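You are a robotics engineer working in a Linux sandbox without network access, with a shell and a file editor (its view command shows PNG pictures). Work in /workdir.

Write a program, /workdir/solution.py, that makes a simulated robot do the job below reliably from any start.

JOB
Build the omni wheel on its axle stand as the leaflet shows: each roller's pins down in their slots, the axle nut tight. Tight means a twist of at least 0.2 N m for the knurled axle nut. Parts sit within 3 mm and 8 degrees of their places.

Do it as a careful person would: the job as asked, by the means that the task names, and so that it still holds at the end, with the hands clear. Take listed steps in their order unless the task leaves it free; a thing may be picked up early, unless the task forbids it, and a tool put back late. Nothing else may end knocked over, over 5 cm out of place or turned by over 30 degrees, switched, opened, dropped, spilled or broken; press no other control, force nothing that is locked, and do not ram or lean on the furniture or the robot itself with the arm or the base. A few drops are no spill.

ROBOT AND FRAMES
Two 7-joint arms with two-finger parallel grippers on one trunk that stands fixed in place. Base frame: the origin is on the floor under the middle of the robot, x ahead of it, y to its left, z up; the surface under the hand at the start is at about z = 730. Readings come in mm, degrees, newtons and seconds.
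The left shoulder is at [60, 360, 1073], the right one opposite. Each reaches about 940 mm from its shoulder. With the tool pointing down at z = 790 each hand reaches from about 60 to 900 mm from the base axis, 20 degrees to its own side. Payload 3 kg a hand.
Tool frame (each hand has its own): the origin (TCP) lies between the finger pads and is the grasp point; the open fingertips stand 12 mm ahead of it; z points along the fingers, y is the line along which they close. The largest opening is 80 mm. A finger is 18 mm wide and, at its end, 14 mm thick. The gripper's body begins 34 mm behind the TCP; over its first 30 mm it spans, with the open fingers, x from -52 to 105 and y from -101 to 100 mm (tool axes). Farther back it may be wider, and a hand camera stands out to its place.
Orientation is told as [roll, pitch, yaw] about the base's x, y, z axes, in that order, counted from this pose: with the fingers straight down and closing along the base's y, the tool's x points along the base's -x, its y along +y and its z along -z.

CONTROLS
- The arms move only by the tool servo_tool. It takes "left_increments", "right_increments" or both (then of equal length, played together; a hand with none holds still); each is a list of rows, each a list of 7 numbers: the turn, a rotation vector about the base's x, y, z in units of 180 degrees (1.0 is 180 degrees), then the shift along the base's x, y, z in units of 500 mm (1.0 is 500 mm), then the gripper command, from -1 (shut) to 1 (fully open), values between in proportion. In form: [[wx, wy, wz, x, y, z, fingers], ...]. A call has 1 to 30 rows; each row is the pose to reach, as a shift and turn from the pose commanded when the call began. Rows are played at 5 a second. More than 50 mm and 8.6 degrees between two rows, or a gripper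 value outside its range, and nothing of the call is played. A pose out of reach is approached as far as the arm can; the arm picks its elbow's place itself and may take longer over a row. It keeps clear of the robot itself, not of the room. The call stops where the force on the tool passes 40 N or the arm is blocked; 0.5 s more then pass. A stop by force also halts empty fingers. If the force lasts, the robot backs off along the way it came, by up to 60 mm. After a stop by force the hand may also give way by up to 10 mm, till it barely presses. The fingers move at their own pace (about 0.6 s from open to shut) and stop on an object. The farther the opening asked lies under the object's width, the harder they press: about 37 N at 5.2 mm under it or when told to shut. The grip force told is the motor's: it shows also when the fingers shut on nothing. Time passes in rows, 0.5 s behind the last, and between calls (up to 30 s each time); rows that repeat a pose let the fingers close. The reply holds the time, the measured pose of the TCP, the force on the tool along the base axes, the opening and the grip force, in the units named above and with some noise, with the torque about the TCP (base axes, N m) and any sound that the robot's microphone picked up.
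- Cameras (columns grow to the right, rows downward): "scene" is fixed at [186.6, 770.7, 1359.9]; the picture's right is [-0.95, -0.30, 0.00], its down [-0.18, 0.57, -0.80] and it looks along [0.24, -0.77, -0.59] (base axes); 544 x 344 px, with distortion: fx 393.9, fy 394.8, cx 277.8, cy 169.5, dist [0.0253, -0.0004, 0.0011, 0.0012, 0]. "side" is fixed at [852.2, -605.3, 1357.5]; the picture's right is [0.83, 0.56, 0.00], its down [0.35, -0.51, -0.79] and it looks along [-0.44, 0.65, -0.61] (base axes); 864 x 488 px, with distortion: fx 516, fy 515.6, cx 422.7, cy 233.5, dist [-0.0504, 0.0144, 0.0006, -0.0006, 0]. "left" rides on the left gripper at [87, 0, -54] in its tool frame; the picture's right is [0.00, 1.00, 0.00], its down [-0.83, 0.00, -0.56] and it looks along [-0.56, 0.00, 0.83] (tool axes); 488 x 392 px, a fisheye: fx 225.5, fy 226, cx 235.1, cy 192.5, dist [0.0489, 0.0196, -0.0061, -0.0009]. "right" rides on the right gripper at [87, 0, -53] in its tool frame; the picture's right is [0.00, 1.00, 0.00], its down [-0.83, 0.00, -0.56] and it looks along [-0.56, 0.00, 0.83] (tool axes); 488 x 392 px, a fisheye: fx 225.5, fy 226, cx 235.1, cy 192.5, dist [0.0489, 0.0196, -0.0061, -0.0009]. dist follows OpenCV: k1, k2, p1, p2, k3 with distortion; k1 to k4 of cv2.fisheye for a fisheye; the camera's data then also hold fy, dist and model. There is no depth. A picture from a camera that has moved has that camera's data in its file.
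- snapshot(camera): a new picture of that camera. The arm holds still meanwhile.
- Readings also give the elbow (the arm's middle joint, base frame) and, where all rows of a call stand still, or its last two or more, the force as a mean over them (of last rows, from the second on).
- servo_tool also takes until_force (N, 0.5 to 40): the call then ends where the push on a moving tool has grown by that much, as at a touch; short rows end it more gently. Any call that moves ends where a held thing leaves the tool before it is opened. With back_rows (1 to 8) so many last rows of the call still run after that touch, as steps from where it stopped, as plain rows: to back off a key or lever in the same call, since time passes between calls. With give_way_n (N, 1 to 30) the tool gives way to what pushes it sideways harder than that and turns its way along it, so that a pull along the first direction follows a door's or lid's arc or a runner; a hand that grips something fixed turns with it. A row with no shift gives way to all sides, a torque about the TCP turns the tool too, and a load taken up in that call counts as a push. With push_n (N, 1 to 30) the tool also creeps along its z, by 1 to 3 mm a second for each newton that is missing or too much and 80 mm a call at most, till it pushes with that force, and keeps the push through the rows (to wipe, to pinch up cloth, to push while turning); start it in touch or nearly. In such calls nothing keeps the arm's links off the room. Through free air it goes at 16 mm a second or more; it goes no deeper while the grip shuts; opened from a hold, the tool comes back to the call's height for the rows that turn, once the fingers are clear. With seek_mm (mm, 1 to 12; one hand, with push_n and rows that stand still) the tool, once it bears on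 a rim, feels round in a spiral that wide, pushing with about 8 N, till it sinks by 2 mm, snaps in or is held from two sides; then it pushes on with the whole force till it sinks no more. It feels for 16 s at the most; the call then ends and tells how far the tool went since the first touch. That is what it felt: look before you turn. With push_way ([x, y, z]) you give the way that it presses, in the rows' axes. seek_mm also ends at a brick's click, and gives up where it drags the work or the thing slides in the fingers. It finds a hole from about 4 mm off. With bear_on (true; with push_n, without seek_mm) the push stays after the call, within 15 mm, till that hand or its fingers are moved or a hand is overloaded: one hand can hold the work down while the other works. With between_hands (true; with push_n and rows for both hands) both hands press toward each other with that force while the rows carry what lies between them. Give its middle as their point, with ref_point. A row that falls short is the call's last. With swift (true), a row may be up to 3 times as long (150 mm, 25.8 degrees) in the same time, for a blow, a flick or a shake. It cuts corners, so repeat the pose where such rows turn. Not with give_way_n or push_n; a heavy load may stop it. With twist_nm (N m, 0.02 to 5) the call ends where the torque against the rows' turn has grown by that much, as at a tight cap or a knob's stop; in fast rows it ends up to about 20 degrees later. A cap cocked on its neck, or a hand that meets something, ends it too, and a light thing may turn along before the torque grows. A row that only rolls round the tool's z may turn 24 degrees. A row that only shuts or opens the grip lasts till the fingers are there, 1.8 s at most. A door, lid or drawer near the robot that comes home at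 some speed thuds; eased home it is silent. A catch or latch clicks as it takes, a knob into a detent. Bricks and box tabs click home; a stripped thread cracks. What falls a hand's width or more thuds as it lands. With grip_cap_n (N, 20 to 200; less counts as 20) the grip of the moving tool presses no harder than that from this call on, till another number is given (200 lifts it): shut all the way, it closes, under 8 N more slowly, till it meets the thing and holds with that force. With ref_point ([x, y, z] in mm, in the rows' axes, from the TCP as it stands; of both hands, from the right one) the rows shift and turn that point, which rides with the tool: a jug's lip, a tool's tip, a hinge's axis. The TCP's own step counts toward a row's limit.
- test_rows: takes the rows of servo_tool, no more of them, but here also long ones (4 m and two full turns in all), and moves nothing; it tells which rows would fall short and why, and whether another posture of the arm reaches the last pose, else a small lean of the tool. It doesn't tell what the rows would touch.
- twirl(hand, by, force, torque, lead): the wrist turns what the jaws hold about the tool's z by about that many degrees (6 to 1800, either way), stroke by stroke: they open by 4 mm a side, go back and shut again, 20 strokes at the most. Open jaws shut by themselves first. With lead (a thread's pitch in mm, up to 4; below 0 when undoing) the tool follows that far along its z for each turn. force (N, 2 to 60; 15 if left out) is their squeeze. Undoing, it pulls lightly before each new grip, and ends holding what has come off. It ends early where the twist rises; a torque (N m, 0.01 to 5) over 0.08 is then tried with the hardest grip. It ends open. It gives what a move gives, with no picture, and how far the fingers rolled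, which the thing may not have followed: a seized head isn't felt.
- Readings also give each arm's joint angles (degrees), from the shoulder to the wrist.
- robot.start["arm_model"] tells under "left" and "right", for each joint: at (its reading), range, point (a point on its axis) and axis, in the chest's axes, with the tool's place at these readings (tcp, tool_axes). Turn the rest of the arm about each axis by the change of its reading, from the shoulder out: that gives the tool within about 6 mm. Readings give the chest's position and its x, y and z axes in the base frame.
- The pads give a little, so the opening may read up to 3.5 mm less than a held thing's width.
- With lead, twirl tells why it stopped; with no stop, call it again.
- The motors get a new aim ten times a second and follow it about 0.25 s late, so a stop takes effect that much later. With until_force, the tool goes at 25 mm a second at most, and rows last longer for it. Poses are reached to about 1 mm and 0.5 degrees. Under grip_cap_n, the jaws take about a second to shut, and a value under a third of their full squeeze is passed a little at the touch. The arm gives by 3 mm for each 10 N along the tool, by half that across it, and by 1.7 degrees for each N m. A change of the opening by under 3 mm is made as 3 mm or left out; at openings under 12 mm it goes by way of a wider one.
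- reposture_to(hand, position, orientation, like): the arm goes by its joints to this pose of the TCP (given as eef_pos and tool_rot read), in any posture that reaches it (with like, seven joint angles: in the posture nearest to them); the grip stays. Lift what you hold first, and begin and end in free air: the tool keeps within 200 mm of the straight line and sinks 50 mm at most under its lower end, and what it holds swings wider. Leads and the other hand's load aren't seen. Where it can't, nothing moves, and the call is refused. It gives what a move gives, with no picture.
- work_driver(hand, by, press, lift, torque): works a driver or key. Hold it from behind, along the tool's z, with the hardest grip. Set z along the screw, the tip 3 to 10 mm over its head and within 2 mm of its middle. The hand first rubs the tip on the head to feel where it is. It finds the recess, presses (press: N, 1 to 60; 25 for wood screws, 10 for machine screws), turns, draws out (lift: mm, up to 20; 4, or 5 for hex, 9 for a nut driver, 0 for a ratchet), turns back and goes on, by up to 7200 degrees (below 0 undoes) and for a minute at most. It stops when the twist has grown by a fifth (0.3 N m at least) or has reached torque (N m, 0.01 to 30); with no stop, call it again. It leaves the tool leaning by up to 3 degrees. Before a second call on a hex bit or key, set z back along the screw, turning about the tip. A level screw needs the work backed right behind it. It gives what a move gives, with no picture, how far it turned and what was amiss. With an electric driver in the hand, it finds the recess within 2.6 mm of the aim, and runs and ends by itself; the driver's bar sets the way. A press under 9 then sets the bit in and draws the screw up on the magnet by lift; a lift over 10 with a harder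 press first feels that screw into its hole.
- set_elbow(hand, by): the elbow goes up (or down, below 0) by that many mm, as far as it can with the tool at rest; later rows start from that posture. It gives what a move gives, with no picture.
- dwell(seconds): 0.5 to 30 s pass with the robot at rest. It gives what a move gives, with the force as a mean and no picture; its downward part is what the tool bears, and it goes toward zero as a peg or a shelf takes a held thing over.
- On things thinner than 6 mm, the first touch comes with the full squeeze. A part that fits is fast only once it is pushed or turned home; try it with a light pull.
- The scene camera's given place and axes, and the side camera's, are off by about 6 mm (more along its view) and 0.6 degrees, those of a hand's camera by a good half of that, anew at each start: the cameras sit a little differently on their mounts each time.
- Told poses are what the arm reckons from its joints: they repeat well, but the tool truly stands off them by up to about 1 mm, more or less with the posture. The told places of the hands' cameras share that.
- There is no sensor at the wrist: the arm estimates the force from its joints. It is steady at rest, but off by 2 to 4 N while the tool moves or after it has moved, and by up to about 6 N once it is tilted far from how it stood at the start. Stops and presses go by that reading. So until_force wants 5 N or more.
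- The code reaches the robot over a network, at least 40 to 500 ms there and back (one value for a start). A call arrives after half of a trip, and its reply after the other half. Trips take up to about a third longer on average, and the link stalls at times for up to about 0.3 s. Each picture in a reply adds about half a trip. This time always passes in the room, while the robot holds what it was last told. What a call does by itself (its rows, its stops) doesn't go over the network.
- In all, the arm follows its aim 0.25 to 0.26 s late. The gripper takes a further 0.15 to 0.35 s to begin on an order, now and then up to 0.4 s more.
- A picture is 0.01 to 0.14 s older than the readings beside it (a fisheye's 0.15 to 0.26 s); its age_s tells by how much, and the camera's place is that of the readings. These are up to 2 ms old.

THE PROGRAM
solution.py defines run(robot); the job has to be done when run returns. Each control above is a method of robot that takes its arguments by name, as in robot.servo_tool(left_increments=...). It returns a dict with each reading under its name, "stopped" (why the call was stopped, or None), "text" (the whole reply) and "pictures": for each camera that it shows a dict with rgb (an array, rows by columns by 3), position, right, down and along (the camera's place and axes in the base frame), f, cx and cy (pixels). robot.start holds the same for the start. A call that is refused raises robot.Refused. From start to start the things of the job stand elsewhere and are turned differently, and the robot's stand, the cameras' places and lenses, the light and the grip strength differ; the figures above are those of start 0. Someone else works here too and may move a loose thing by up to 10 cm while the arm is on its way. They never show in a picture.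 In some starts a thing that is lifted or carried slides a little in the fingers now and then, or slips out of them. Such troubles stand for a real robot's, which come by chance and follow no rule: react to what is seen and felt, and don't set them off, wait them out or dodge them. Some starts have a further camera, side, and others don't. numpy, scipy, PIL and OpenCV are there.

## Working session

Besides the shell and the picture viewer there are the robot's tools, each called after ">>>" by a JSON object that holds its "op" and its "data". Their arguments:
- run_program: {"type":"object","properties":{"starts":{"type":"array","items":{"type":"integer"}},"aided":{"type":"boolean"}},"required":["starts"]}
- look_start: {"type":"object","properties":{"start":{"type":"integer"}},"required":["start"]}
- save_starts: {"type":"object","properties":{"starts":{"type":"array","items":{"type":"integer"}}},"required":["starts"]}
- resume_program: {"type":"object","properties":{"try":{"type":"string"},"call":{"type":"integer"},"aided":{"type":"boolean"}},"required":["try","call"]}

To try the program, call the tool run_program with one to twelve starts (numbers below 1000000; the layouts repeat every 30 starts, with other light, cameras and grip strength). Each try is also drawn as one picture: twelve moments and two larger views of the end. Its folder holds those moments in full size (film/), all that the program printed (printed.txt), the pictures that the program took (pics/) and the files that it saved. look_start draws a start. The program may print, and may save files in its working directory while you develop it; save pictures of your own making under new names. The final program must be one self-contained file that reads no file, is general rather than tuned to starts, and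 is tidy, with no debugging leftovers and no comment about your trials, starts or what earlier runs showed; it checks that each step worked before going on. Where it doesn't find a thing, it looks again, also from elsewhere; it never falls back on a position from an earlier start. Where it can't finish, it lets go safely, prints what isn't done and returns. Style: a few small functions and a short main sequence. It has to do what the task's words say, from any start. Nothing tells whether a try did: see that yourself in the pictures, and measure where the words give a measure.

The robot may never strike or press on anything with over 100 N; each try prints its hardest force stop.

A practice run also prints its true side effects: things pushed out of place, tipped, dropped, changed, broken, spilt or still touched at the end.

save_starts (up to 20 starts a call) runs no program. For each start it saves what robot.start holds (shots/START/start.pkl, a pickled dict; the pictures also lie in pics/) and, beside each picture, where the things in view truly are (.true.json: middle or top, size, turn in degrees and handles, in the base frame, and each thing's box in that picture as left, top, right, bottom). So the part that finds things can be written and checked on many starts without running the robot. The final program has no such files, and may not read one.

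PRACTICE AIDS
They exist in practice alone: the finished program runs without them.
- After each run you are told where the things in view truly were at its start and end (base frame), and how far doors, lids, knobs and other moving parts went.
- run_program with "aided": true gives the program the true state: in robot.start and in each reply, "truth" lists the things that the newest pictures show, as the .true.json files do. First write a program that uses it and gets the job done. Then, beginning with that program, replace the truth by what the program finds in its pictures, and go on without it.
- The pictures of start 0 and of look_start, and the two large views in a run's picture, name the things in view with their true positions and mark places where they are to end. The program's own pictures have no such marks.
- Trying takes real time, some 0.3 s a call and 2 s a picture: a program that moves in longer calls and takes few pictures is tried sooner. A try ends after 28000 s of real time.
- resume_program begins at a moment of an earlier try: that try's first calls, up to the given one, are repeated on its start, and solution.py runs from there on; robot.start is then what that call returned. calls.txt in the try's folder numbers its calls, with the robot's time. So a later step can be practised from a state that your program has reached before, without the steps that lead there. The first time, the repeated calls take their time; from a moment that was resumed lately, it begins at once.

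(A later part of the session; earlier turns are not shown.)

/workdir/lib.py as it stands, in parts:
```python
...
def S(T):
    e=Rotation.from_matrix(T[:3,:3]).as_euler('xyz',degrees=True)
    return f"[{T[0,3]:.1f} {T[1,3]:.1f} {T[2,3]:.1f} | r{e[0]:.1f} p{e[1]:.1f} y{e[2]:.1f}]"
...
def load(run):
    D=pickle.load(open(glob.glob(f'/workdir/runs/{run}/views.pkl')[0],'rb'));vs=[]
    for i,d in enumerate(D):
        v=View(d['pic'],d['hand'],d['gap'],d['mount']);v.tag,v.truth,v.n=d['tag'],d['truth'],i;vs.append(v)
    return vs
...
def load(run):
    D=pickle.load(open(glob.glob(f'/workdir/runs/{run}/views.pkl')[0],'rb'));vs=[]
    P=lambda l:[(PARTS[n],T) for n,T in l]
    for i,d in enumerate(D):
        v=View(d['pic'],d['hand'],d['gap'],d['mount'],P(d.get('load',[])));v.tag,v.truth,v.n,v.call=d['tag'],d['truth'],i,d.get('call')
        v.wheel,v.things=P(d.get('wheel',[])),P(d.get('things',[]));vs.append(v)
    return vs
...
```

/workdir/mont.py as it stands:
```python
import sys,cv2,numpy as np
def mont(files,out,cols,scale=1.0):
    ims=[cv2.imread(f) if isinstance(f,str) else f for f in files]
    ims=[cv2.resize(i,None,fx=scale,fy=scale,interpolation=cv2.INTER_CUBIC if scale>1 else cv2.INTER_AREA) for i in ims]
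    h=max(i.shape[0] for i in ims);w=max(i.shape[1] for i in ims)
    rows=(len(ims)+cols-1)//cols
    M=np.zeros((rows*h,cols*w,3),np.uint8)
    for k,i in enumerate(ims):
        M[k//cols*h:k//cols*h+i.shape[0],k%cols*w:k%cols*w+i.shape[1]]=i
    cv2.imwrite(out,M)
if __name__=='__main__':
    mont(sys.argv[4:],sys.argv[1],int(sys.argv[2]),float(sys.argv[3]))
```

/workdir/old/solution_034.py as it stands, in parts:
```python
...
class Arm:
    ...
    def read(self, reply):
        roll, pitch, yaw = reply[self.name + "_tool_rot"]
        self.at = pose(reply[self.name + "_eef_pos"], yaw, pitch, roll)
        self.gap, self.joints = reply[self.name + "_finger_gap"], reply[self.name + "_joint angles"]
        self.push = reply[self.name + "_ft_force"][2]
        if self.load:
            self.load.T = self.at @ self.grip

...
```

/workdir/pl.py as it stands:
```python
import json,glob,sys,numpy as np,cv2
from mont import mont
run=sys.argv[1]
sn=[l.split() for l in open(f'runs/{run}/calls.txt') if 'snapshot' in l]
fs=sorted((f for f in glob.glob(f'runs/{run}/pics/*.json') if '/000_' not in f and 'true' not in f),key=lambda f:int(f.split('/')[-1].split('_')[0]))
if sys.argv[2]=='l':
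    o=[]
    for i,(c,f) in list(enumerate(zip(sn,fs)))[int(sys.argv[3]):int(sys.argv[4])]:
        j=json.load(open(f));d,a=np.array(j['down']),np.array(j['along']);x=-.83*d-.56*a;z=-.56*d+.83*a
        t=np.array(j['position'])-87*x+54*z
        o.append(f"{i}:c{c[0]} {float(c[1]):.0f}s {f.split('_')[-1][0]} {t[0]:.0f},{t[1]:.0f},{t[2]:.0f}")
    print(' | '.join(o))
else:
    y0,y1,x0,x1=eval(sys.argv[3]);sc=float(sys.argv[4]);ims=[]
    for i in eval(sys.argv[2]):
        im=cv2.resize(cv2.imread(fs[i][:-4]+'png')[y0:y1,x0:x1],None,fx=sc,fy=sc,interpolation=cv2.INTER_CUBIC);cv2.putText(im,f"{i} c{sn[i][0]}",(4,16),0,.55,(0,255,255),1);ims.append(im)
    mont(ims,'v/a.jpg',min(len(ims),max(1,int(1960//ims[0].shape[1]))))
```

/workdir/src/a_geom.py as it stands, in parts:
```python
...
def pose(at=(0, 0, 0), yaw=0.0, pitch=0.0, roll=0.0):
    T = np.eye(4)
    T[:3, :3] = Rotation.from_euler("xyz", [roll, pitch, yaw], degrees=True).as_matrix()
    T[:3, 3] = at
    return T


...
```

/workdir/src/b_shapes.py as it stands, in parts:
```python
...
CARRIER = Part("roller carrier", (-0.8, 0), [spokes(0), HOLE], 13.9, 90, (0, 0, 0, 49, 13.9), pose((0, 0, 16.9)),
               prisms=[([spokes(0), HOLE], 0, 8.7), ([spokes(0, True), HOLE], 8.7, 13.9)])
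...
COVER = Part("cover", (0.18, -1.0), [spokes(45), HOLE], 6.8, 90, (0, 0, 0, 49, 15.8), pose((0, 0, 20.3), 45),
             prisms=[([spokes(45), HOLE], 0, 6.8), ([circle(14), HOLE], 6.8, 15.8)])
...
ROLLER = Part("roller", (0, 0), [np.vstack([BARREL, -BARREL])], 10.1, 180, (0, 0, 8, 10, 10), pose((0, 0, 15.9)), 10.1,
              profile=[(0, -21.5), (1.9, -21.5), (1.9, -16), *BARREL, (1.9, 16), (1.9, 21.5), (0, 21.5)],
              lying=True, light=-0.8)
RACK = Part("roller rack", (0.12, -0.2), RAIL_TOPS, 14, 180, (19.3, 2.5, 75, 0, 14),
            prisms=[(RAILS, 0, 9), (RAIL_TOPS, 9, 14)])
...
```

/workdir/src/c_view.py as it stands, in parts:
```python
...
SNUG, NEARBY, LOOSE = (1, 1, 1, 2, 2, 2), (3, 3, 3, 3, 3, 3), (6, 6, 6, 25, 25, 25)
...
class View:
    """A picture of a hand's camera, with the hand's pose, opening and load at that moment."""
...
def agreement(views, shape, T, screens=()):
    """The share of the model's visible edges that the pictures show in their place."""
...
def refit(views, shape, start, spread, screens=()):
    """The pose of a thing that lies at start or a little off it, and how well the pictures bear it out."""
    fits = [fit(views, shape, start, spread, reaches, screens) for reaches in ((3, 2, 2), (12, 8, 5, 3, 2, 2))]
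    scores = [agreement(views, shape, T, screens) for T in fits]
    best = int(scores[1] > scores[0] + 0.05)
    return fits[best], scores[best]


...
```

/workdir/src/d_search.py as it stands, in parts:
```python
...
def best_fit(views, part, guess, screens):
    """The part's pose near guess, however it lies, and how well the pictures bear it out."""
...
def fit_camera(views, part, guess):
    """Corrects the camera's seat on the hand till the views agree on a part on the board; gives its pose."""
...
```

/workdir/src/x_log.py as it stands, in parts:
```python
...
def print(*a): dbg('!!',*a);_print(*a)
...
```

>>> {"op": "resume_program", "data": {"try": "034_start3021", "call": 395}}

```text
start 3021: the program ran to its end; ended at 616 s after 0 calls; force stops 1, the hardest at 40 N; side effects: om roller6 is still touched; picture: runs/035_start3021/film.png
truly, at the start (base frame, mm): axle stand middle [460.0, 81.0, 785.0], turned 77.0 degrees; roller carrier middle [327.0, 75.0, 749.0], turned -46.0 degrees; double carrier middle [363.0, 408.0, 752.0], turned -26.0 degrees; spoked cover middle [396.0, 225.0, 750.0], turned -53.0 degrees; rubber roller middle [355.0, -51.0, 753.0], turned -90.0 degrees; rubber roller middle [355.0, -93.0, 753.0], turned -90.0 degrees; rubber roller middle [355.0, -135.0, 753.0], turned -90.0 degrees; rubber roller middle [355.0, -177.0, 753.0], turned -90.0 degrees; rubber roller middle [455.0, -51.0, 753.0], turned -90.0 degrees; rubber roller middle [455.0, -93.0, 753.0], turned -90.0 degrees; rubber roller middle [455.0, -135.0, 753.0], turned -90.0 degrees; rubber roller middle [455.0, -177.0, 753.0], turned -90.0 degrees; knurled axle nut middle [578.0, 139.0, 749.0], turned -100.0 degrees; blue project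 board middle [431.0, 89.0, 743.0], turned -90.0 degrees; servo horn pack middle [470.0, 520.0, 738.0], turned -12.0 degrees; omni wheel leaflet middle [742.0, 156.0, 863.0], turned -86.0 degrees
truly, at the end (base frame, mm): axle stand middle [479.0, 172.0, 785.0], turned 72.0 degrees; roller carrier middle [479.0, 172.0, 771.0], turned -17.0 degrees; double carrier middle [479.0, 172.0, 788.0], turned -17.0 degrees; spoked cover middle [396.0, 225.0, 750.0], turned -53.0 degrees; rubber roller middle [441.0, 184.0, 774.0], turned 163.0 degrees; rubber roller middle [517.0, 161.0, 774.0], turned -17.0 degrees; rubber roller middle [355.0, -135.0, 753.0], turned -90.0 degrees; rubber roller middle [355.0, -177.0, 753.0], turned -90.0 degrees; rubber roller middle [491.0, 210.0, 774.0], turned -107.0 degrees; rubber roller middle [468.0, 134.0, 774.0], turned -107.0 degrees; rubber roller middle [455.0, -136.0, 757.0], turned -93.0 degrees; rubber roller middle [455.0, -177.0, 753.0], turned -90.0 degrees; knurled axle nut middle [578.0, 139.0, 749.0], turned -100.0 degrees; blue project board middle [431.0, 89.0, 743.0], turned -90.0 degrees; brown mailer right inner wall middle [397.0, 616.0, 731.0], turned to 0.0 degrees (shut 90.0, open 0.0); brown mailer right wall top middle [397.0, 650.0, 731.0], turned to 0.0 degrees (shut 90.0, open 0.0)
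truly, parts that move: brown mailer right inner wall turns from 90 (shut) to 0 (open) degrees: 0 at the start, 0 to 0 on the way, 0 at the end; brown mailer right wall top turns from 90 (shut) to 0 (open) degrees: 0 at the start, 0 to 0 on the way, 0 at the end; brown mailer right outer wall turns from 90 (shut) to 0 (open) degrees: -0 at the start, -0 to -0 on the way, -0 at the end
time_s: 615.6
right_eef_pos: [454.9, -134.5, 772.1]
right_tool_rot: [0.0, -0.1, 88.3]
right_ft_force: [-0.7, 2.1, 1.2]
right_mean force: [-0.67, -0.15, 7.06]
right_torque: [-0.06, -0.03, 0.12]
right_finger_gap: 31.3
right_grasp_force: 23.8
right_joint angles: [26.6, 22.5, 2.4, 144.0, -3.6, 13.5, -56.0]
right_elbow: [234.9, -269.3, 1333.0]
right joints allow a turn about the tool's z of: [220.0, -200.0]
stops so far: 2, the hardest at 40 N
stopped in row 1 (right hand): the force on the tool passed its limit at 40 N (the readings are from after the stop); the commanded pose is now the measured one
```

```bash
cd /workdir && cp old/solution_034.py solution.py && python3 pl.py 034_start3027 l 58 90; python3 pl.py 034_start3017 l 80 135
```

```text
58:c316 570s l 580,-36,867 | 59:c318 573s l 580,-36,824 | 60:c330 590s l 580,-37,834 | 61:c332 596s l 341,-324,785 | 62:c345 619s l 594,18,867 | 63:c347 622s l 596,18,824 | 64:c355 634s l 597,18,834 | 65:c357 639s l 280,-100,796 | 66:c359 642s l 306,-108,796 | 67:c361 645s l 324,-90,796 | 68:c364 654s l 294,-86,779 | 69:c378 676s l 562,-2,866 | 70:c380 679s l 561,-1,851 | 71:c397 702s l 561,-1,849 | 72:c413 724s l 560,-1,851 | 73:c430 746s l 560,2,850 | 74:c444 766s l 559,2,850 | 75:c460 787s l 558,3,850 | 76:c477 810s l 560,1,851 | 77:c490 834s l 551,-24,866 | 78:c492 838s l 577,-20,867 | 79:c494 841s l 586,4,867 | 80:c497 850s l 311,34,797 | 81:c499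 854s l 338,32,796 | 82:c501 857s l 352,54,796 | 83:c503 863s l 326,54,779 | 84:c515 884s l 560,-1,866 | 85:c517 887s l 560,-1,851 | 86:c534 910s l 560,-0,851 | 87:c548 928s l 561,-1,851 | 88:c566 954s l 559,0,843 | 89:c571 968s r 554,-218,804
80:c390 543s l 519,-153,805 | 81:c392 546s l 532,-132,805 | 82:c395 556s l 496,-132,773 | 83:c413 585s l 467,288,807 | 84:c415 587s l 487,304,807 | 85:c417 590s l 483,330,807 | 86:c421 600s l 462,313,784 | 87:c434 617s l 577,105,866 | 88:c436 619s l 578,107,823 | 89:c448 632s l 578,107,834 | 90:c451 636s l 522,195,866 | 91:c453 638s l 545,207,866 | 92:c455 641s l 546,234,866 | 93:c457 645s l 524,226,778 | 94:c470 661s l 546,84,866 | 95:c472 663s l 545,85,851 | 96:c486 677s l 545,85,843 | 97:c488 681s l 626,-93,803 | 98:c490 683s l 651,-89,803 | 99:c492 686s l 660,-65,803 | 100:c494 693s l 635,-65,776 | 101:c505 710s l 538,61,867 | 102:c507 712s l 562,68,866 | 103:c509 715s l 569,93,866 | 104:c511 721s l 565,12,866 | 105:c513 724s l 590,17,866 | 106:c515 726s l 598,42,867 | 107:c517 744s l 595,2,772 | 108:c531 765s l 539,60,867 | 109:c533 767s l 563,66,866 | 110:c535 770s l 570,91,866 | 111:c538 778s l 561,-192,803 | 112:c540 780s l 587,-192,803 | 113:c542 782s l 601,-170,803 | 114:c544 791s l 580,-165,776 | 115:c559 810s l 538,59,866 | 116:c561 813s l 563,66,866 | 117:c563 815s l 569,91,866 | 118:c566 823s l 557,-128,803 | 119:c568 826s l 582,-127,803 | 120:c570 828s l 594,-104,803 | 121:c572 836s l 577,-134,776 | 122:c583 852s l 538,59,867 | 123:c585 855s l 563,66,867 | 124:c587 857s l 570,92,867 | 125:c589 864s l 549,-31,867 | 126:c591 866s l 574,-27,866 | 127:c593 869s l 584,-3,867 | 128:c596 881s l 563,-36,773 | 129:c607 895s l 546,84,867 | 130:c609 897s l 546,85,845 | 131:c617 906s l 547,85,860 | 132:c621 912s l 544,86,843 | 133:c630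 935s l 545,84,842 | 134:c642 961s l 544,82,841
```

```bash
cd /workdir && cat > t22.py <<'E'
from lib import *
def views_of(run):
    fs=sorted((f for f in glob.glob(f'runs/{run}/pics/*.json') if '/000_' not in f and 'true' not in f),key=lambda f:int(f.split('/')[-1].split('_')[0]))
    v0=load('032_start1011')[0];rel=inv(v0.told)@v0.hand;M={'l':np.eye(4),'r':np.eye(4)};vs=[]
    for f in fs:
        j=json.load(open(f));j.setdefault('f',j.get('fx'));j['rgb']=cv2.imread(f[:-4]+'png')[...,::-1]
        v=View(j,None,39,M[f.split('_')[-1][0]]);v.hand=v.told@rel;vs.append(v)
    return vs
if __name__=='__main__':
    vs=views_of('034_start3021')
    for i in (4,7):
        xy=np.mean([(v.hand@pose((-25,0,0)))[:2,3] for v in vs[i:i+3]],0);print(xy)
        part,T=min([(CARRIER,pose((327,75,742),-46)),(COVER,pose((396,225,742),-53)),(RACK,pose((355,-114,742))),(RACK,pose((455,-114,742)))],key=lambda p:norm(p[1][:2,3]-xy))
        T=fit_camera(vs[i:i+3],part,T);print(part.name,S(T),agreement(vs[i:i+3],part,T))
    rack,_=best_fit(vs[73:76],RACK,pose((456,-114,742)),[]);print(S(rack))
    scr=[(RACK,pose((456,-114,742))),(ROLLER,pose((456,-177,753),90))]
    for i in (73,86,93):
        g=pose((456,-135,752.1),90);T,s=best_fit(vs[i:i+3],ROLLER,g,scr);print(i,S(T),round(s,2))
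        for z in (753,758,762):
            T,s=refit(vs[i:i+3],ROLLER,pose((456,-136,z),88),LOOSE,scr);print('   ',z,S(T),round(s,2))
E
python3 t22.py; python3 pl.py 034_start3027 '[69,70,71,76,85]' '(130,392,120,360)' 1.6; cp v/a.jpg v/b.jpg;  python3 pl.py 034_start3017 '[100,107,114,121,128]' '(130,392,120,360)' 1.6; python3 -c "
import cv2,numpy as np
cv2.imwrite('v/a.jpg',np.vstack([cv2.imread('v/b.jpg'),cv2.imread('v/a.jpg')]))"
```

```text
[ 355.39196022 -112.33551195]
roller rack [356.2 -113.4 742.0 | r0.0 p-0.0 y-0.2] 0.7206052541732788
[ 455.44503724 -113.93941282]
roller rack [455.7 -113.5 742.0 | r-0.0 p-0.0 y-0.2] 0.7389839291572571
[456.3 -113.3 742.1 | r0.1 p0.0 y-0.2]
73 [455.9 -136.4 754.9 | r-9.2 p0.0 y87.4] 0.5
    753 [455.9 -136.3 755.0 | r-8.9 p0.0 y87.3] 0.52
    758 [455.5 -136.3 755.5 | r-4.3 p0.0 y86.9] 0.49
    762 [455.9 -136.4 754.9 | r-9.1 p0.0 y87.3] 0.5
86 [455.9 -136.4 754.7 | r-9.4 p0.0 y87.6] 0.52
    753 [455.9 -136.3 754.9 | r-8.1 p0.0 y86.8] 0.51
    758 [455.9 -136.4 754.8 | r-8.4 p0.0 y87.2] 0.52
    762 [455.9 -136.3 754.9 | r-8.4 p0.0 y86.9] 0.52
93 [455.6 -135.9 754.7 | r-8.6 p0.0 y86.4] 0.51
    753 [455.5 -135.9 754.7 | r-8.6 p0.0 y86.5] 0.51
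    758 [455.4 -135.7 755.6 | r-3.1 p-0.0 y85.6] 0.5
    762 [455.5 -135.8 754.9 | r-9.4 p0.0 y86.8] 0.54
```

View /workdir/v/a.jpg

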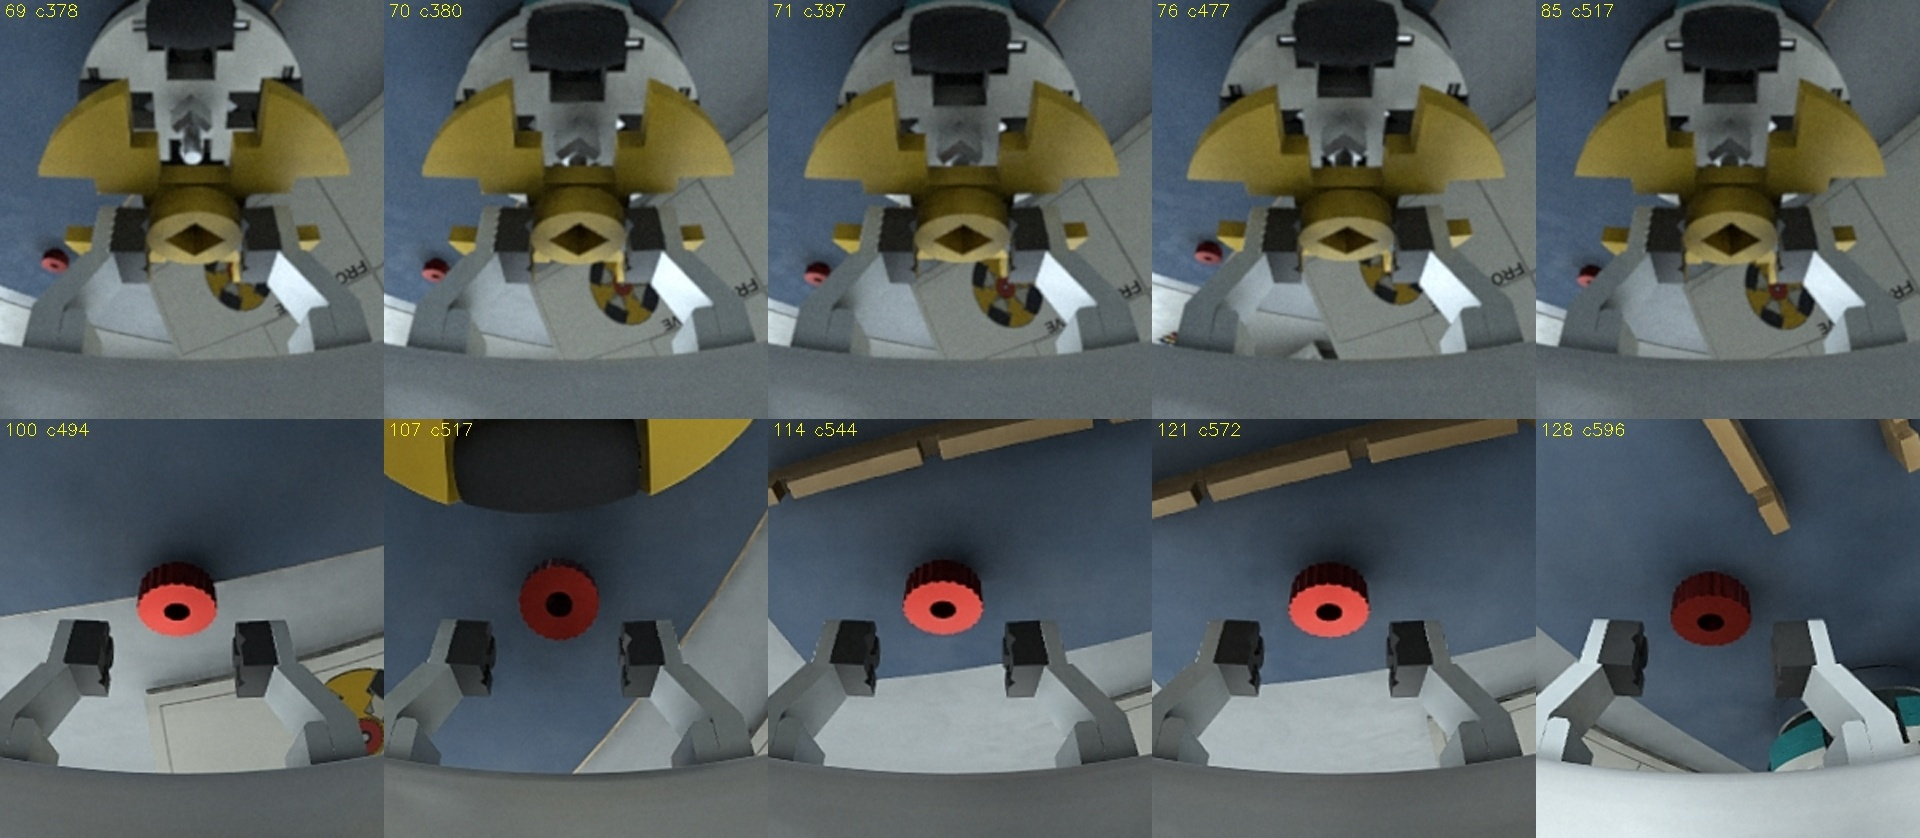

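```bash
cd /workdir && sed -n '380,397p' runs/034_start3027/calls.txt | cut -d' ' -f1,2 | tr '\n' ';'; cat > solution.py <<'E'
def run(robot):
    print('\n'.join(l for l in robot.start['text'].split('\n') if not l.startswith(('right','chest'))))
E
```

```text
380 678.8;381 680.9;382 682.2;383 683.5;384 684.9;385 686.3;386 687.6;387 688.9;388 690.3;389 691.7;390 693.1;391 694.4;392 695.8;393 697.1;394 698.4;395 699.7;396 701.5;397 701.9;
```

>>> {"op": "resume_program", "data": {"try": "034_start3027", "call": 395}}

```text
start 3027: the program ran to its end; ended at 700 s after 0 calls; force stops 0; side effects: om cover is still touched; picture: runs/036_start3027/film.png
truly, at the start (base frame, mm): axle stand middle [562.0, -2.0, 785.0], turned 163.0 degrees; roller carrier middle [301.0, 50.0, 749.0], turned -168.0 degrees; double carrier middle [482.0, 210.0, 752.0], turned 105.0 degrees; spoked cover middle [295.0, -87.0, 750.0], turned -102.0 degrees; rubber roller middle [347.0, -199.0, 753.0], turned -92.0 degrees; rubber roller middle [345.0, -241.0, 753.0], turned -92.0 degrees; rubber roller middle [344.0, -283.0, 753.0], turned -92.0 degrees; rubber roller middle [342.0, -325.0, 753.0], turned -92.0 degrees; rubber roller middle [447.0, -203.0, 753.0], turned -92.0 degrees; rubber roller middle [445.0, -245.0, 753.0], turned -92.0 degrees; rubber roller middle [444.0, -287.0, 753.0], turned -92.0 degrees; rubber roller middle [442.0, -329.0, 753.0], turned -92.0 degrees; knurled axle nut middle [553.0, -250.0, 749.0], turned -68.0 degrees; omni wheel leaflet middle [775.0, -57.0, 863.0], turned -100.0 degrees; blue project board middle [427.0, -62.0, 743.0], turned -92.0 degrees; red plug middle [584.0, -760.0, 735.0], turned 90.0 degrees
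truly, at the end (base frame, mm): axle stand middle [562.0, -2.0, 785.0], turned 163.0 degrees; roller carrier middle [562.0, -2.0, 771.0], turned -106.0 degrees; double carrier middle [562.0, -2.0, 789.0], turned 74.0 degrees; spoked cover middle [562.0, -2.0, 809.0], turned -16.0 degrees; rubber roller middle [551.0, -40.0, 775.0], turned -106.0 degrees; rubber roller middle [542.0, 32.0, 795.0], turned -61.0 degrees; rubber roller middle [581.0, -36.0, 796.0], turned -61.0 degrees; rubber roller middle [596.0, 17.0, 796.0], turned -151.0 degrees; rubber roller middle [573.0, 36.0, 774.0], turned -106.0 degrees; rubber roller middle [524.0, 9.0, 774.0], turned -16.0 degrees; rubber roller middle [600.0, -13.0, 775.0], turned 164.0 degrees; rubber roller middle [527.0, -21.0, 795.0], turned -151.0 degrees; knurled axle nut middle [553.0, -250.0, 749.0], turned -68.0 degrees; blue project board middle [427.0, -62.0, 743.0], turned -92.0 degrees; omni wheel leaflet middle [775.0, -57.0, 863.0], turned -100.0 degrees; red plug middle [584.0, -760.0, 735.0], turned 90.0 degrees
truly, parts that move: brown mailer right inner wall turns from 90 (shut) to 0 (open) degrees: 0 at the start, 0 to 0 on the way, 0 at the end; brown mailer right wall top turns from 90 (shut) to 0 (open) degrees: 0 at the start, 0 to 0 on the way, 0 at the end; brown mailer right outer wall turns from 90 (shut) to 0 (open) degrees: -0 at the start, -0 to -0 on the way, -0 at the end; brown mailer right back ear turns from 90 (shut) to 0 (open) degrees: 0 at the start, 0 to 0 on the way, 0 at the end
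time_s: 699.7
left_eef_pos: [562.1, -2.2, 821.3]
left_tool_rot: [0.4, -0.8, -61.1]
left_ft_force: [0.0, 0.2, 9.4]
left_torque: [-0.07, 0.28, 0.05]
left_finger_gap: 26.7
left_grasp_force: 36.6
left_joint angles: [33.1, 32.8, 2.8, 112.3, -2.6, 34.1, -23.6]
left_elbow: [259.0, 226.0, 1293.9]
left joints allow a turn about the tool's z of: [220.0, -180.0]
```

```bash
cd /workdir && cp old/solution_034.py solution.py
```

```text
(no output)
```

```bash
cd /workdir && cmp solution.py old/solution_034.py && echo same && wc solution.py && python -c "import ast;ast.parse(open('solution.py').read());print('ok')" && grep -nE "open\(|pickle|np\.load|imread|imwrite|truth|dbg|start [0-9]" solution.py | head
```

```text
same
 1072  6750 49721 solution.py
ok
```

```bash
cd /workdir && sed -n 1,420p solution.py
```

```text
"""Builds the omni wheel: carrier, four rollers, double carrier, four rollers, cover, nut.

Poses are 4 x 4 matrices in mm. A hand's own frame has z up when the fingers point down, the
fingers closing along y and the camera on the -x side. Every part is measured by fitting the
edges of its model to the pictures of a hand camera, where it lies, in the fingers and in place.
"""
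from itertools import islice, product

import cv2
import numpy as np
from numpy.linalg import inv, norm
from scipy import ndimage
from scipy.spatial.transform import Rotation

TABLE, BOARD = 730.0, 742.0     # heights of the two surfaces
TIP = 12.0                      # the fingertips stand this far under the TCP
CLEAR = 868.0                   # at this height the hand and its load pass over the axle
NEAR, FAR = 222.0, 708.0        # between these distances from its shoulder a wrist works
LEANS = (-25, 48)               # how far a hand can pitch just over the table
OPEN = 39.0                     # the opening that goes round any part and fits into the wheel
LEAD, THREAD = 1.25, 8.3        # the nut's way down in one turn, and in all
TWIST = 0.35                    # N m; the 0.2 that is asked, and what the arm's reading may be off


class Mishap(Exception):
    """Something didn't go as planned; the step may be tried again."""


class Failed(Exception):
    """A step can't be finished."""


# ---------------------------------------------------------------- geometry

def pose(at=(0, 0, 0), yaw=0.0, pitch=0.0, roll=0.0):
    T = np.eye(4)
    T[:3, :3] = Rotation.from_euler("xyz", [roll, pitch, yaw], degrees=True).as_matrix()
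    T[:3, 3] = at
    return T


def nudged(T, shift=(0, 0, 0), turn=(0, 0, 0)):
    """T shifted, and turned about its own origin, in the axes that it is given in."""
    T = T.copy()
    T[:3, :3] = Rotation.from_rotvec(turn, degrees=True).as_matrix() @ T[:3, :3]
    T[:3, 3] += shift
    return T


def raised(T, by):
    return nudged(T, (0, 0, by))


def backed(T, by):
    """T shifted along its own z."""
    return T @ pose((0, 0, by))


def between(A, B):
    """The shift and the turn (degrees) that take A to B, as six numbers."""
    return np.r_[B[:3, 3] - A[:3, 3], Rotation.from_matrix(B[:3, :3] @ A[:3, :3].T).as_rotvec(degrees=True)]


def slid(A, B):
    """A brought to B as far as sliding and turning on a level surface do it."""
    x, y, _, _, _, yaw = between(A, B)
    return nudged(A, (x, y, 0), (0, 0, yaw))


def apart(A, B):
    return norm(A[:2, 3] - B[:2, 3])


def carry(T, points):
    return points @ T[:3, :3].T + T[:3, 3]


def unit(v):
    return v / (norm(v, axis=-1, keepdims=True) + 1e-9)


def heading(v):
    return np.degrees(np.arctan2(v[1], v[0]))


def tilt(T):
    return np.degrees(np.arccos(np.clip(T[2, 2], -1, 1)))


def uppermost(T):
    """T turned about its own y till its z points up as far as it can."""
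    return T @ pose(pitch=heading(T[2, 2::-2]))


def wrap(angle, period=360.0):
    return (angle + period / 2) % period - period / 2


# ---------------------------------------------------------------- models of the parts

def circle(radius, corners=14):
    a = np.linspace(0, 2 * np.pi, max(corners, int(3 * radius)), endpoint=False)
    return radius * np.c_[np.cos(a), np.sin(a)]


def hoop(radius, z, corners=14):
    ring = circle(radius, corners)
    return [((*a, z), (*b, z)) for a, b in zip(ring, np.roll(ring, 1, 0))]


def box(x0, x1, y0, y1):
    return np.array([(x0, y0), (x1, y0), (x1, y1), (x0, y1)], float)


def spokes(yaw, slots=False):
    """A plate's outline: four stepped notches, the first of them towards yaw."""
    side = [(15.5, 10), (28.6, 10), (28.6, 16.75)]
    if slots:
        side += [(37.15, 16.75), (37.15, 22.1), (41.85, 22.1), (41.85, 16.75)]
    a = np.radians(np.linspace(20.1, 69.9, 20))
    quarter = np.vstack([side, 48.72 * np.c_[np.cos(a), np.sin(a)], np.array(side)[::-1, ::-1]])
    return np.vstack([quarter @ pose(yaw=yaw + 90 * k)[:2, :2].T for k in range(4)])


def is_corner(before, point, after):
    return unit(point - before) @ unit(after - point) < 0.8


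class Shape:
    """A solid of prisms (outlines, bottom, top) and a turned profile (radius, z), with its edges.

    A lying shape has the profile's axis along its y.
    """

    def __init__(self, prisms=(), profile=(), bore=0.0, lines=(), lying=False):
        self.layers, self.profile, self.bore, lines = [], np.array(profile, float), bore, list(lines)
        self.lying, self.axes = lying, [0, 2, 1] if lying else [0, 1, 2]
        for rings, bottom, top in prisms:
            mask = np.zeros((1024, 1024), np.uint8)
            cv2.fillPoly(mask, [np.int32((ring * 4 + 512) * 16) for ring in rings], 1, shift=4)
            self.layers.append((mask > 0, bottom, top))
            for ring in rings:
                for before, a, b in zip(np.roll(ring, 1, 0), ring, np.roll(ring, -1, 0)):
                    lines += [((*a, z), (*b, z)) for z in (bottom, top)]
                    if is_corner(before, a, b):
                        lines.append(((*a, bottom), (*a, top)))
        for before, (r, z), after in zip(self.profile, self.profile[1:], self.profile[2:]):
            if is_corner(before, np.array([r, z]), after):
                lines += hoop(r, z)
        points, ways = [], []
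        for a, b in np.array(lines, float)[..., self.axes]:
            n = max(1, round(norm(b - a) / 2))
            points += [a + (b - a) * (k + 0.5) / n for k in range(n)]
            ways += [unit(b - a)] * n
        points, ways = np.array(points), np.array(ways)
        u = unit(np.cross(ways, (1e-4, 0, 1)))
        around = [u * np.cos(a) + np.cross(ways, u) * np.sin(a) for a in np.radians(np.arange(22.5, 360, 45))]
        crease = sum(self.contains(points + 0.9 * way).astype(int) for way in around) != 4
        self.points, self.ways = points[crease], ways[crease]

    def contains(self, points):
        x, y, z = (points[..., k] for k in self.axes)
        inside = np.zeros(z.shape, bool)
        col, row = (np.clip(v * 4 + 512.5, 0, 1023).astype(int) for v in (x, y))
        for mask, bottom, top in self.layers:
            inside |= mask[row, col] & (z > bottom) & (z <= top)
        if len(self.profile):
            inside |= np.hypot(x, y) < np.interp(z, self.profile[:, 1], self.profile[:, 0], 0, 0) - 0.1
        return inside & (np.hypot(x, y) >= self.bore)

    def lowest(self, T):
        cloud = np.mgrid[-50:51, -50:51, -11.25:23].reshape(3, -1).T
        return carry(T, cloud[self.contains(cloud)])[:, 2].min() - 0.5

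    def hides(self, points, eye):
        steps = np.geomspace(1.2, 100, 50)[:, None]
        return self.contains(points[:, None] + unit(eye - points)[:, None] * steps).any(1)

    def edges(self, eye):
        """Points on the creases and silhouettes that are seen from eye, and their directions."""
        points, ways, e = [self.points], [self.ways], eye[self.axes]
        for (r0, z0), (r1, z1) in zip(self.profile, self.profile[1:]):
            if z1 - z0 < 1:
                continue
            slope = (r1 - r0) / (z1 - z0)
            z = np.arange(z0 + 0.5, z1, 1.0)
            r = r0 + slope * (z - z0)
            cos = (r + slope * (e[2] - z)) / (np.hypot(*e[:2]) + 1e-9)
            r, z, cos = (v[abs(cos) < 1] for v in (r, z, cos))
            for side in (-1, 1):
                a = np.radians(heading(e)) + side * np.arccos(cos)
                points.append(np.c_[r * np.cos(a), r * np.sin(a), z][:, self.axes])
                ways.append(np.c_[slope * np.cos(a), slope * np.sin(a), np.ones(len(a))][:, self.axes])
        points, ways = np.vstack(points), np.vstack(ways)
        seen = ~self.hides(points, eye)
        return points[seen], ways[seen]


class Part(Shape):
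    """A shape with what is needed to find it, keep clear of it and take it.

    tint: the logarithm of its red and of its blue over its green
    light: the logarithm of how light it is at most, against the light parts of a picture
    outlines, level: what it looks like from above, and how high over the surface
    period: the turn after which it is the same
    bulk: the room that it takes: two boxes at +-x, by x, their half sides, rounding and top
    grip: the hand's pose when it holds the part for mounting
    rest: the height of its origin over the surface
    """

    def __init__(self, name, tint, outlines, level, period, bulk, grip=None, rest=0.0, light=np.inf, **solid):
        super().__init__(**solid)
        self.name, self.tint, self.light, self.outlines, self.level = name, tint, light, outlines, level
        self.period, self.bulk, self.grip, self.rest = period, bulk, grip, rest
        self.turns, self.rolls = [pose(yaw=yaw) for yaw in range(0, 360, period)], rest > 0


HOLE, SHAFT = box(-6.37, 6.37, -6.37, 6.37), box(-6, 6, -6, 6)
BARREL = np.array([(10.18 - 2.65 * (z / 16) ** 2, z) for z in range(-16, 17, 2)])
BEDS = (-63, -21, 21, 63)       # where the rollers lie along a rack
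RAIL_CUTS = [-75, *(bed + side for bed in BEDS for side in (-2.5, 2.5)), 75]
RAILS = [box(x, x + 5, -75, 75) for x in (-21.8, 16.8)]
RAIL_TOPS = [box(x, x + 5, *RAIL_CUTS[k:k + 2]) for x in (-21.8, 16.8) for k in range(0, 10, 2)]

STAND = Part("axle stand", (0, 0), [circle(42)], 12, 90, (0, 0, 0, 9, 86), prisms=[([SHAFT], 22, 68)],
             profile=[(0, 0), (42, 0), (42, 12), (13.9, 12), (13.9, 22), (4, 22), (4, 86), (0, 86)],
             lines=[((*corner, 68), (*corner * 0.77, 71)) for corner in SHAFT])
CARRIER = Part("roller carrier", (-0.8, 0), [spokes(0), HOLE], 13.9, 90, (0, 0, 0, 49, 13.9), pose((0, 0, 16.9)),
               prisms=[([spokes(0), HOLE], 0, 8.7), ([spokes(0, True), HOLE], 8.7, 13.9)])
DOUBLE = Part("double carrier", (0, -0.04), [spokes(45), HOLE], 20.8, 90, (0, 0, 0, 49, 20.8), pose((0, 0, 22.8), 45),
              prisms=[([spokes(0), HOLE], 0, 6.9), ([spokes(45), HOLE], 6.9, 15.6),
                      ([spokes(45, True), HOLE], 15.6, 20.8)])
COVER = Part("cover", (0.18, -1.0), [spokes(45), HOLE], 6.8, 90, (0, 0, 0, 49, 15.8), pose((0, 0, 20.3), 45),
             prisms=[([spokes(45), HOLE], 0, 6.8), ([circle(14), HOLE], 6.8, 15.8)])
NUT = Part("axle nut", (1.0, -0.15), [circle(12.7)], 8, 15, (0, 0, 0, 13, 12), pose((0, 0, 10)), 7.5,
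           profile=[(0, -7.5), (8, -7.5), (8, -2.5), (12.7, -2.5), (12.7, 7.5), (0, 7.5)],
           bore=4.2, lines=hoop(4.2, -7.5, 40) + hoop(4.2, 7.5, 40))
ROLLER = Part("roller", (0, 0), [np.vstack([BARREL, -BARREL])], 10.1, 180, (0, 0, 8, 10, 10), pose((0, 0, 15.9)), 10.1,
              profile=[(0, -21.5), (1.9, -21.5), (1.9, -16), *BARREL, (1.9, 16), (1.9, 21.5), (0, 21.5)],
              lying=True, light=-0.8)
RACK = Part("roller rack", (0.12, -0.2), RAIL_TOPS, 14, 180, (19.3, 2.5, 75, 0, 14),
            prisms=[(RAILS, 0, 9), (RAIL_TOPS, 9, 14)])
MAT = Part("project board", (-0.2, 0.25), [box(-160, 160, -320, 320)], 0, 180, (0, 160, 320, 0, 0),
           lines=hoop(1, 0))


def rollers(height, yaw):
    return [(ROLLER, pose(yaw=yaw + 90 * k) @ pose((39.5, 0, height))) for k in range(4)]


# The leaflet's steps: each part with its seat in the stand's frame. The nut's is where its thread begins.
NUT_HOME = pose((0, 0, 80))
STEPS = [(CARRIER, pose((0, 0, 22))), *rollers(32.7, 0), (DOUBLE, pose((0, 0, 35.9))), *rollers(53.5, 45),
         (COVER, pose((0, 0, 56.7))), (NUT, raised(NUT_HOME, THREAD))]


# ---------------------------------------------------------------- measuring in pictures

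# How far a fit may shift and turn a thing.
SLIDING, FLAT, AFLOAT = (3, 3, 0.1, 0.1, 0.1, 3), (6, 6, 1, 0.5, 0.5, 6), (6, 6, 6, 0.5, 0.5, 3)
SNUG, NEARBY, LOOSE = (1, 1, 1, 2, 2, 2), (3, 3, 3, 3, 3, 3), (6, 6, 6, 25, 25, 25)
HELD, THREADED = (1.2, 1.2, 3, 3, 3, 3), (0.3, 0.3, 3, 0.5, 0.5, 0.1)


class View:
    """A picture of a hand's camera, with the hand's pose, opening and load at that moment."""

    def __init__(self, picture, hand, gap, mount, load=()):
        self.picture, self.hand, self.gap, self.mount, self.load = picture, hand, gap, mount, load
        self.rgb = cv2.GaussianBlur(picture["rgb"].astype(np.float32) ** 2, (0, 0), 0.6) ** 0.5
        self.told = np.eye(4)
        self.told[:3] = np.array([picture[k] for k in ("right", "down", "along", "position")]).T

    def camera(self):
        return self.told @ self.mount

    def project(self, points, camera=None):
        """Pixels of points in the base frame, by the fisheye model."""
        q = carry(inv(self.camera() if camera is None else camera), points)
        p, r = self.picture, np.hypot(q[..., 0], q[..., 1]) + 1e-9
        a = np.arctan2(r, q[..., 2])
        scale = a * np.polyval([*p["dist"][::-1], 1], np.minimum(a * a, 2)) / r
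        return np.stack([p["f"] * q[..., 0] * scale + p["cx"], p["fy"] * q[..., 1] * scale + p["cy"]], -1)

    def shows(self, points):
        """Which points lie in the picture and aren't hidden by the hand."""
        camera, pixels = self.camera(), self.project(points)
        shown = ((pixels > 4) & (pixels < np.array(self.rgb.shape[1::-1]) - 5)).all(-1)
        shown &= unit(points - camera[:3, 3]) @ camera[:3, 2] > 0.52
        eye = carry(inv(self.hand), camera[:3, 3])
        rays = carry(inv(self.hand), points) - eye
        for x in (-9.5, -3, 3, 9.5):
            share = (x - eye[0]) / np.maximum(rays[..., 0], 1e-6)
            y, z = abs(eye[1] + share * rays[..., 1]) - self.gap / 2, eye[2] + share * rays[..., 2]
            finger = (z > -TIP - 1) & (y > -1) & (y < 15 + np.maximum(0, z - 3))
            shown &= ~((share < 1) & (finger | (z > 24)))
        return shown

    def sample(self, pixels):
        return cv2.remap(self.rgb, pixels.astype(np.float32), None, cv2.INTER_CUBIC)

    def match(self, shape, T, reach, screens=()):
        """For each visible edge point: the point, its normal, the picture's edge near it, and its strength."""
        eye = self.camera()[:3, 3]
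        points, ways = shape.edges(carry(inv(T), eye))
        shown = self.shows(carry(T, points))
        for other, place in [*screens, *(held for held in self.load if held[0] is not shape)]:
            shown &= ~other.hides(carry(inv(place) @ T, points), carry(inv(place), eye))
        points, ways = points[shown], ways[shown]
        pixels = self.project(carry(T, points))
        along = unit(self.project(carry(T, points + 0.1 * ways)) - pixels)
        normals = along[:, ::-1] * (1, -1)
        if not len(points):
            return points, normals, pixels, np.zeros(0)
        steps = np.arange(-reach - 1, reach + 1.1, 0.5)
        line = pixels[:, None] + normals[:, None] * steps[:, None]
        left, middle, right = (self.sample(line + side * along[:, None]) for side in (-1, 0, 1))
        light = (left ** 2 + middle ** 2 + right ** 2) / 3      # a blurred edge lies where the light is halfway
        slope = norm((light[:, 2:] - light[:, :-2]) / (2 * middle.mean(1, keepdims=True) + 8), axis=2)
        before, at, after = slope[:, :-2], slope[:, 1:-1], slope[:, 2:]
        strength = ((at > before) & (at >= after)) * np.maximum(0, at - norm(right - left, axis=2)[:, 2:-2] / 2)
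        places = steps[2:-2] + 0.25 * (before - after) / np.minimum(before - 2 * at + after, -1e-6)
        best = np.arange(len(points)), (strength * np.exp(-1.5 * (steps[2:-2] / reach) ** 2)).argmax(1)
        return points, normals, pixels + np.clip(places[best], -reach, reach)[:, None] * normals, strength[best]


def agreement(views, shape, T, screens=()):
    """The share of the model's visible edges that the pictures show in their place."""
    hits = []
    for view in views:
        points, _, found, strength = view.match(shape, T, 2.5, screens)
        hits += list((norm(view.project(carry(T, points)) - found, axis=1) < 0.9) * np.clip(strength / 3 - 0.5, 0, 1))
    return float(np.sum(hits) / max(len(hits), 25 * len(views)))


def fit(views, shape, start, spread, reaches=(7, 5, 3, 2, 2), screens=(), calibrate=False):
    """The pose near start at which the shape's edges lie on the pictures' edges.

    spread tells how far the pose may be off (three shifts, three turns). With calibrate, the
    camera's seat on the hand is corrected along with it.
    """
    T, mount = start, views[0].mount
    n = 12 if calibrate else 6
    prior = 1 / np.r_[spread, 4, 4, 4, 0.5, 0.5, 0.5][:n] ** 2

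    def misfit(step):
        step = np.r_[step, np.zeros(12 - n)]
        place, seat = nudged(T, step[:3], step[3:6]), nudged(mount, step[6:9], step[9:])
        return np.concatenate([((view.project(carry(place, points), view.told @ seat) - found) * normals).sum(1)
                               for view, (points, normals, found, _) in zip(views, matches)])

    for reach in reaches:
        matches = [view.match(shape, T, reach, screens) for view in views]
        trust = np.clip((np.concatenate([m[3] for m in matches]) - 2) / 12, 0, 1) * (2 / reach) ** 2
        step, error = np.zeros(n), misfit(np.zeros(n))
        J = np.array([misfit(1e-3 * way) - error for way in np.eye(n)]).T / 1e-3
        drift = np.r_[between(start, T), between(np.eye(4), mount)][:n]
        for width in np.geomspace(reach, reach / 3, 6):
            weight = trust / (1 + ((error + J @ step) / width) ** 2) ** 2
            step = -np.linalg.solve(J.T * weight @ J + np.diag(prior), J.T * weight @ error + prior * drift)
        T = nudged(T, step[:3], step[3:6])
        if calibrate:
            mount[:] = nudged(mount, step[6:9], step[9:])
    return uppermost(T) if shape.lying else T


def refit(views, shape, start, spread, screens=()):
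    """The pose of a thing that lies at start or a little off it, and how well the pictures bear it out."""
    fits = [fit(views, shape, start, spread, reaches, screens) for reaches in ((3, 2, 2), (12, 8, 5, 3, 2, 2))]
    scores = [agreement(views, shape, T, screens) for T in fits]
    best = int(scores[1] > scores[0] + 0.05)
    return fits[best], scores[best]


def likeliest(fits):
    return max(fits, key=lambda pair: pair[1])


# ---------------------------------------------------------------- finding things

def grid(middle, half, cell):
    x, y = np.meshgrid(*(np.arange(m - h, m + h, cell) for m, h in zip(middle, half)), indexing="ij")
    return np.stack([x, y, np.full(x.shape, middle[2])], -1)


def flattened(views, points):
    """The pictures laid onto a level grid: their colours as logarithms, their edges as doubled angles."""
    colours, edges, total = 0, 0, 1e-3
    for view in views:
        flat = np.log((np.maximum(view.sample(view.project(points)), 0) + 8) / float(np.percentile(view.rgb, 80) + 8))
        doubled = ((cv2.Sobel(flat, -1, 0, 1) + 1j * cv2.Sobel(flat, -1, 1, 0)) ** 2).sum(-1)
        weight = view.shows(points) * unit(view.camera()[:3, 3] - points)[..., 2] ** 4
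        colours = colours + weight[..., None] * flat
        edges = edges + weight * doubled / (abs(doubled) + 0.3)
        total = total + weight
    return cv2.blur(colours / total[..., None], (3, 3)), edges / total


def template(outlines, yaw, cell):
    """Turned outlines on a grid: the area within them, and their normals as doubled angles."""
    half = int(norm(np.vstack(outlines), axis=1).max() / cell) + 3
    rings = [ring @ pose(yaw=yaw)[:2, :2].T / cell + half for ring in outlines]
    area, rim = np.zeros((2 * half + 1,) * 2), np.zeros((2 * half + 1,) * 2, complex)
    cv2.fillPoly(area, [np.int32(16 * ring[:, ::-1]) for ring in rings], 1, shift=4)
    for ring in rings:
        sides = np.roll(ring, 1, 0) - ring
        doubled = -(sides @ (1, 1j)) ** 2 / norm(sides, axis=1)
        n = int(2 * norm(sides, axis=1).max()) + 1
        spots = ring + sides * (np.arange(n)[:, None, None] + 0.5) / n
        np.add.at(rim, tuple(spots.round().astype(int).T), doubled[:, None] / n)
    return area / area.sum(), ndimage.gaussian_filter(rim / abs(rim).sum(), 0.6)


def sightings(views, part, near, half, cell, yaws=None):
    """The level poses round near at which the part's outline and colour show, the likeliest first."""
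    points = grid(raised(near, part.level - part.rest)[:3, 3], half, cell)
    yaws = np.arange(0, part.period, 5) if yaws is None else yaws
    colours, edges = flattened(views, points)
    off_tint = norm(colours[..., ::2] - colours[..., 1:2] - part.tint, axis=-1) - 0.1 - 0.3 * norm(part.tint)
    off_colour = np.clip(off_tint, 0, 1) + np.clip(colours.max(-1) - part.light, 0, 1)
```

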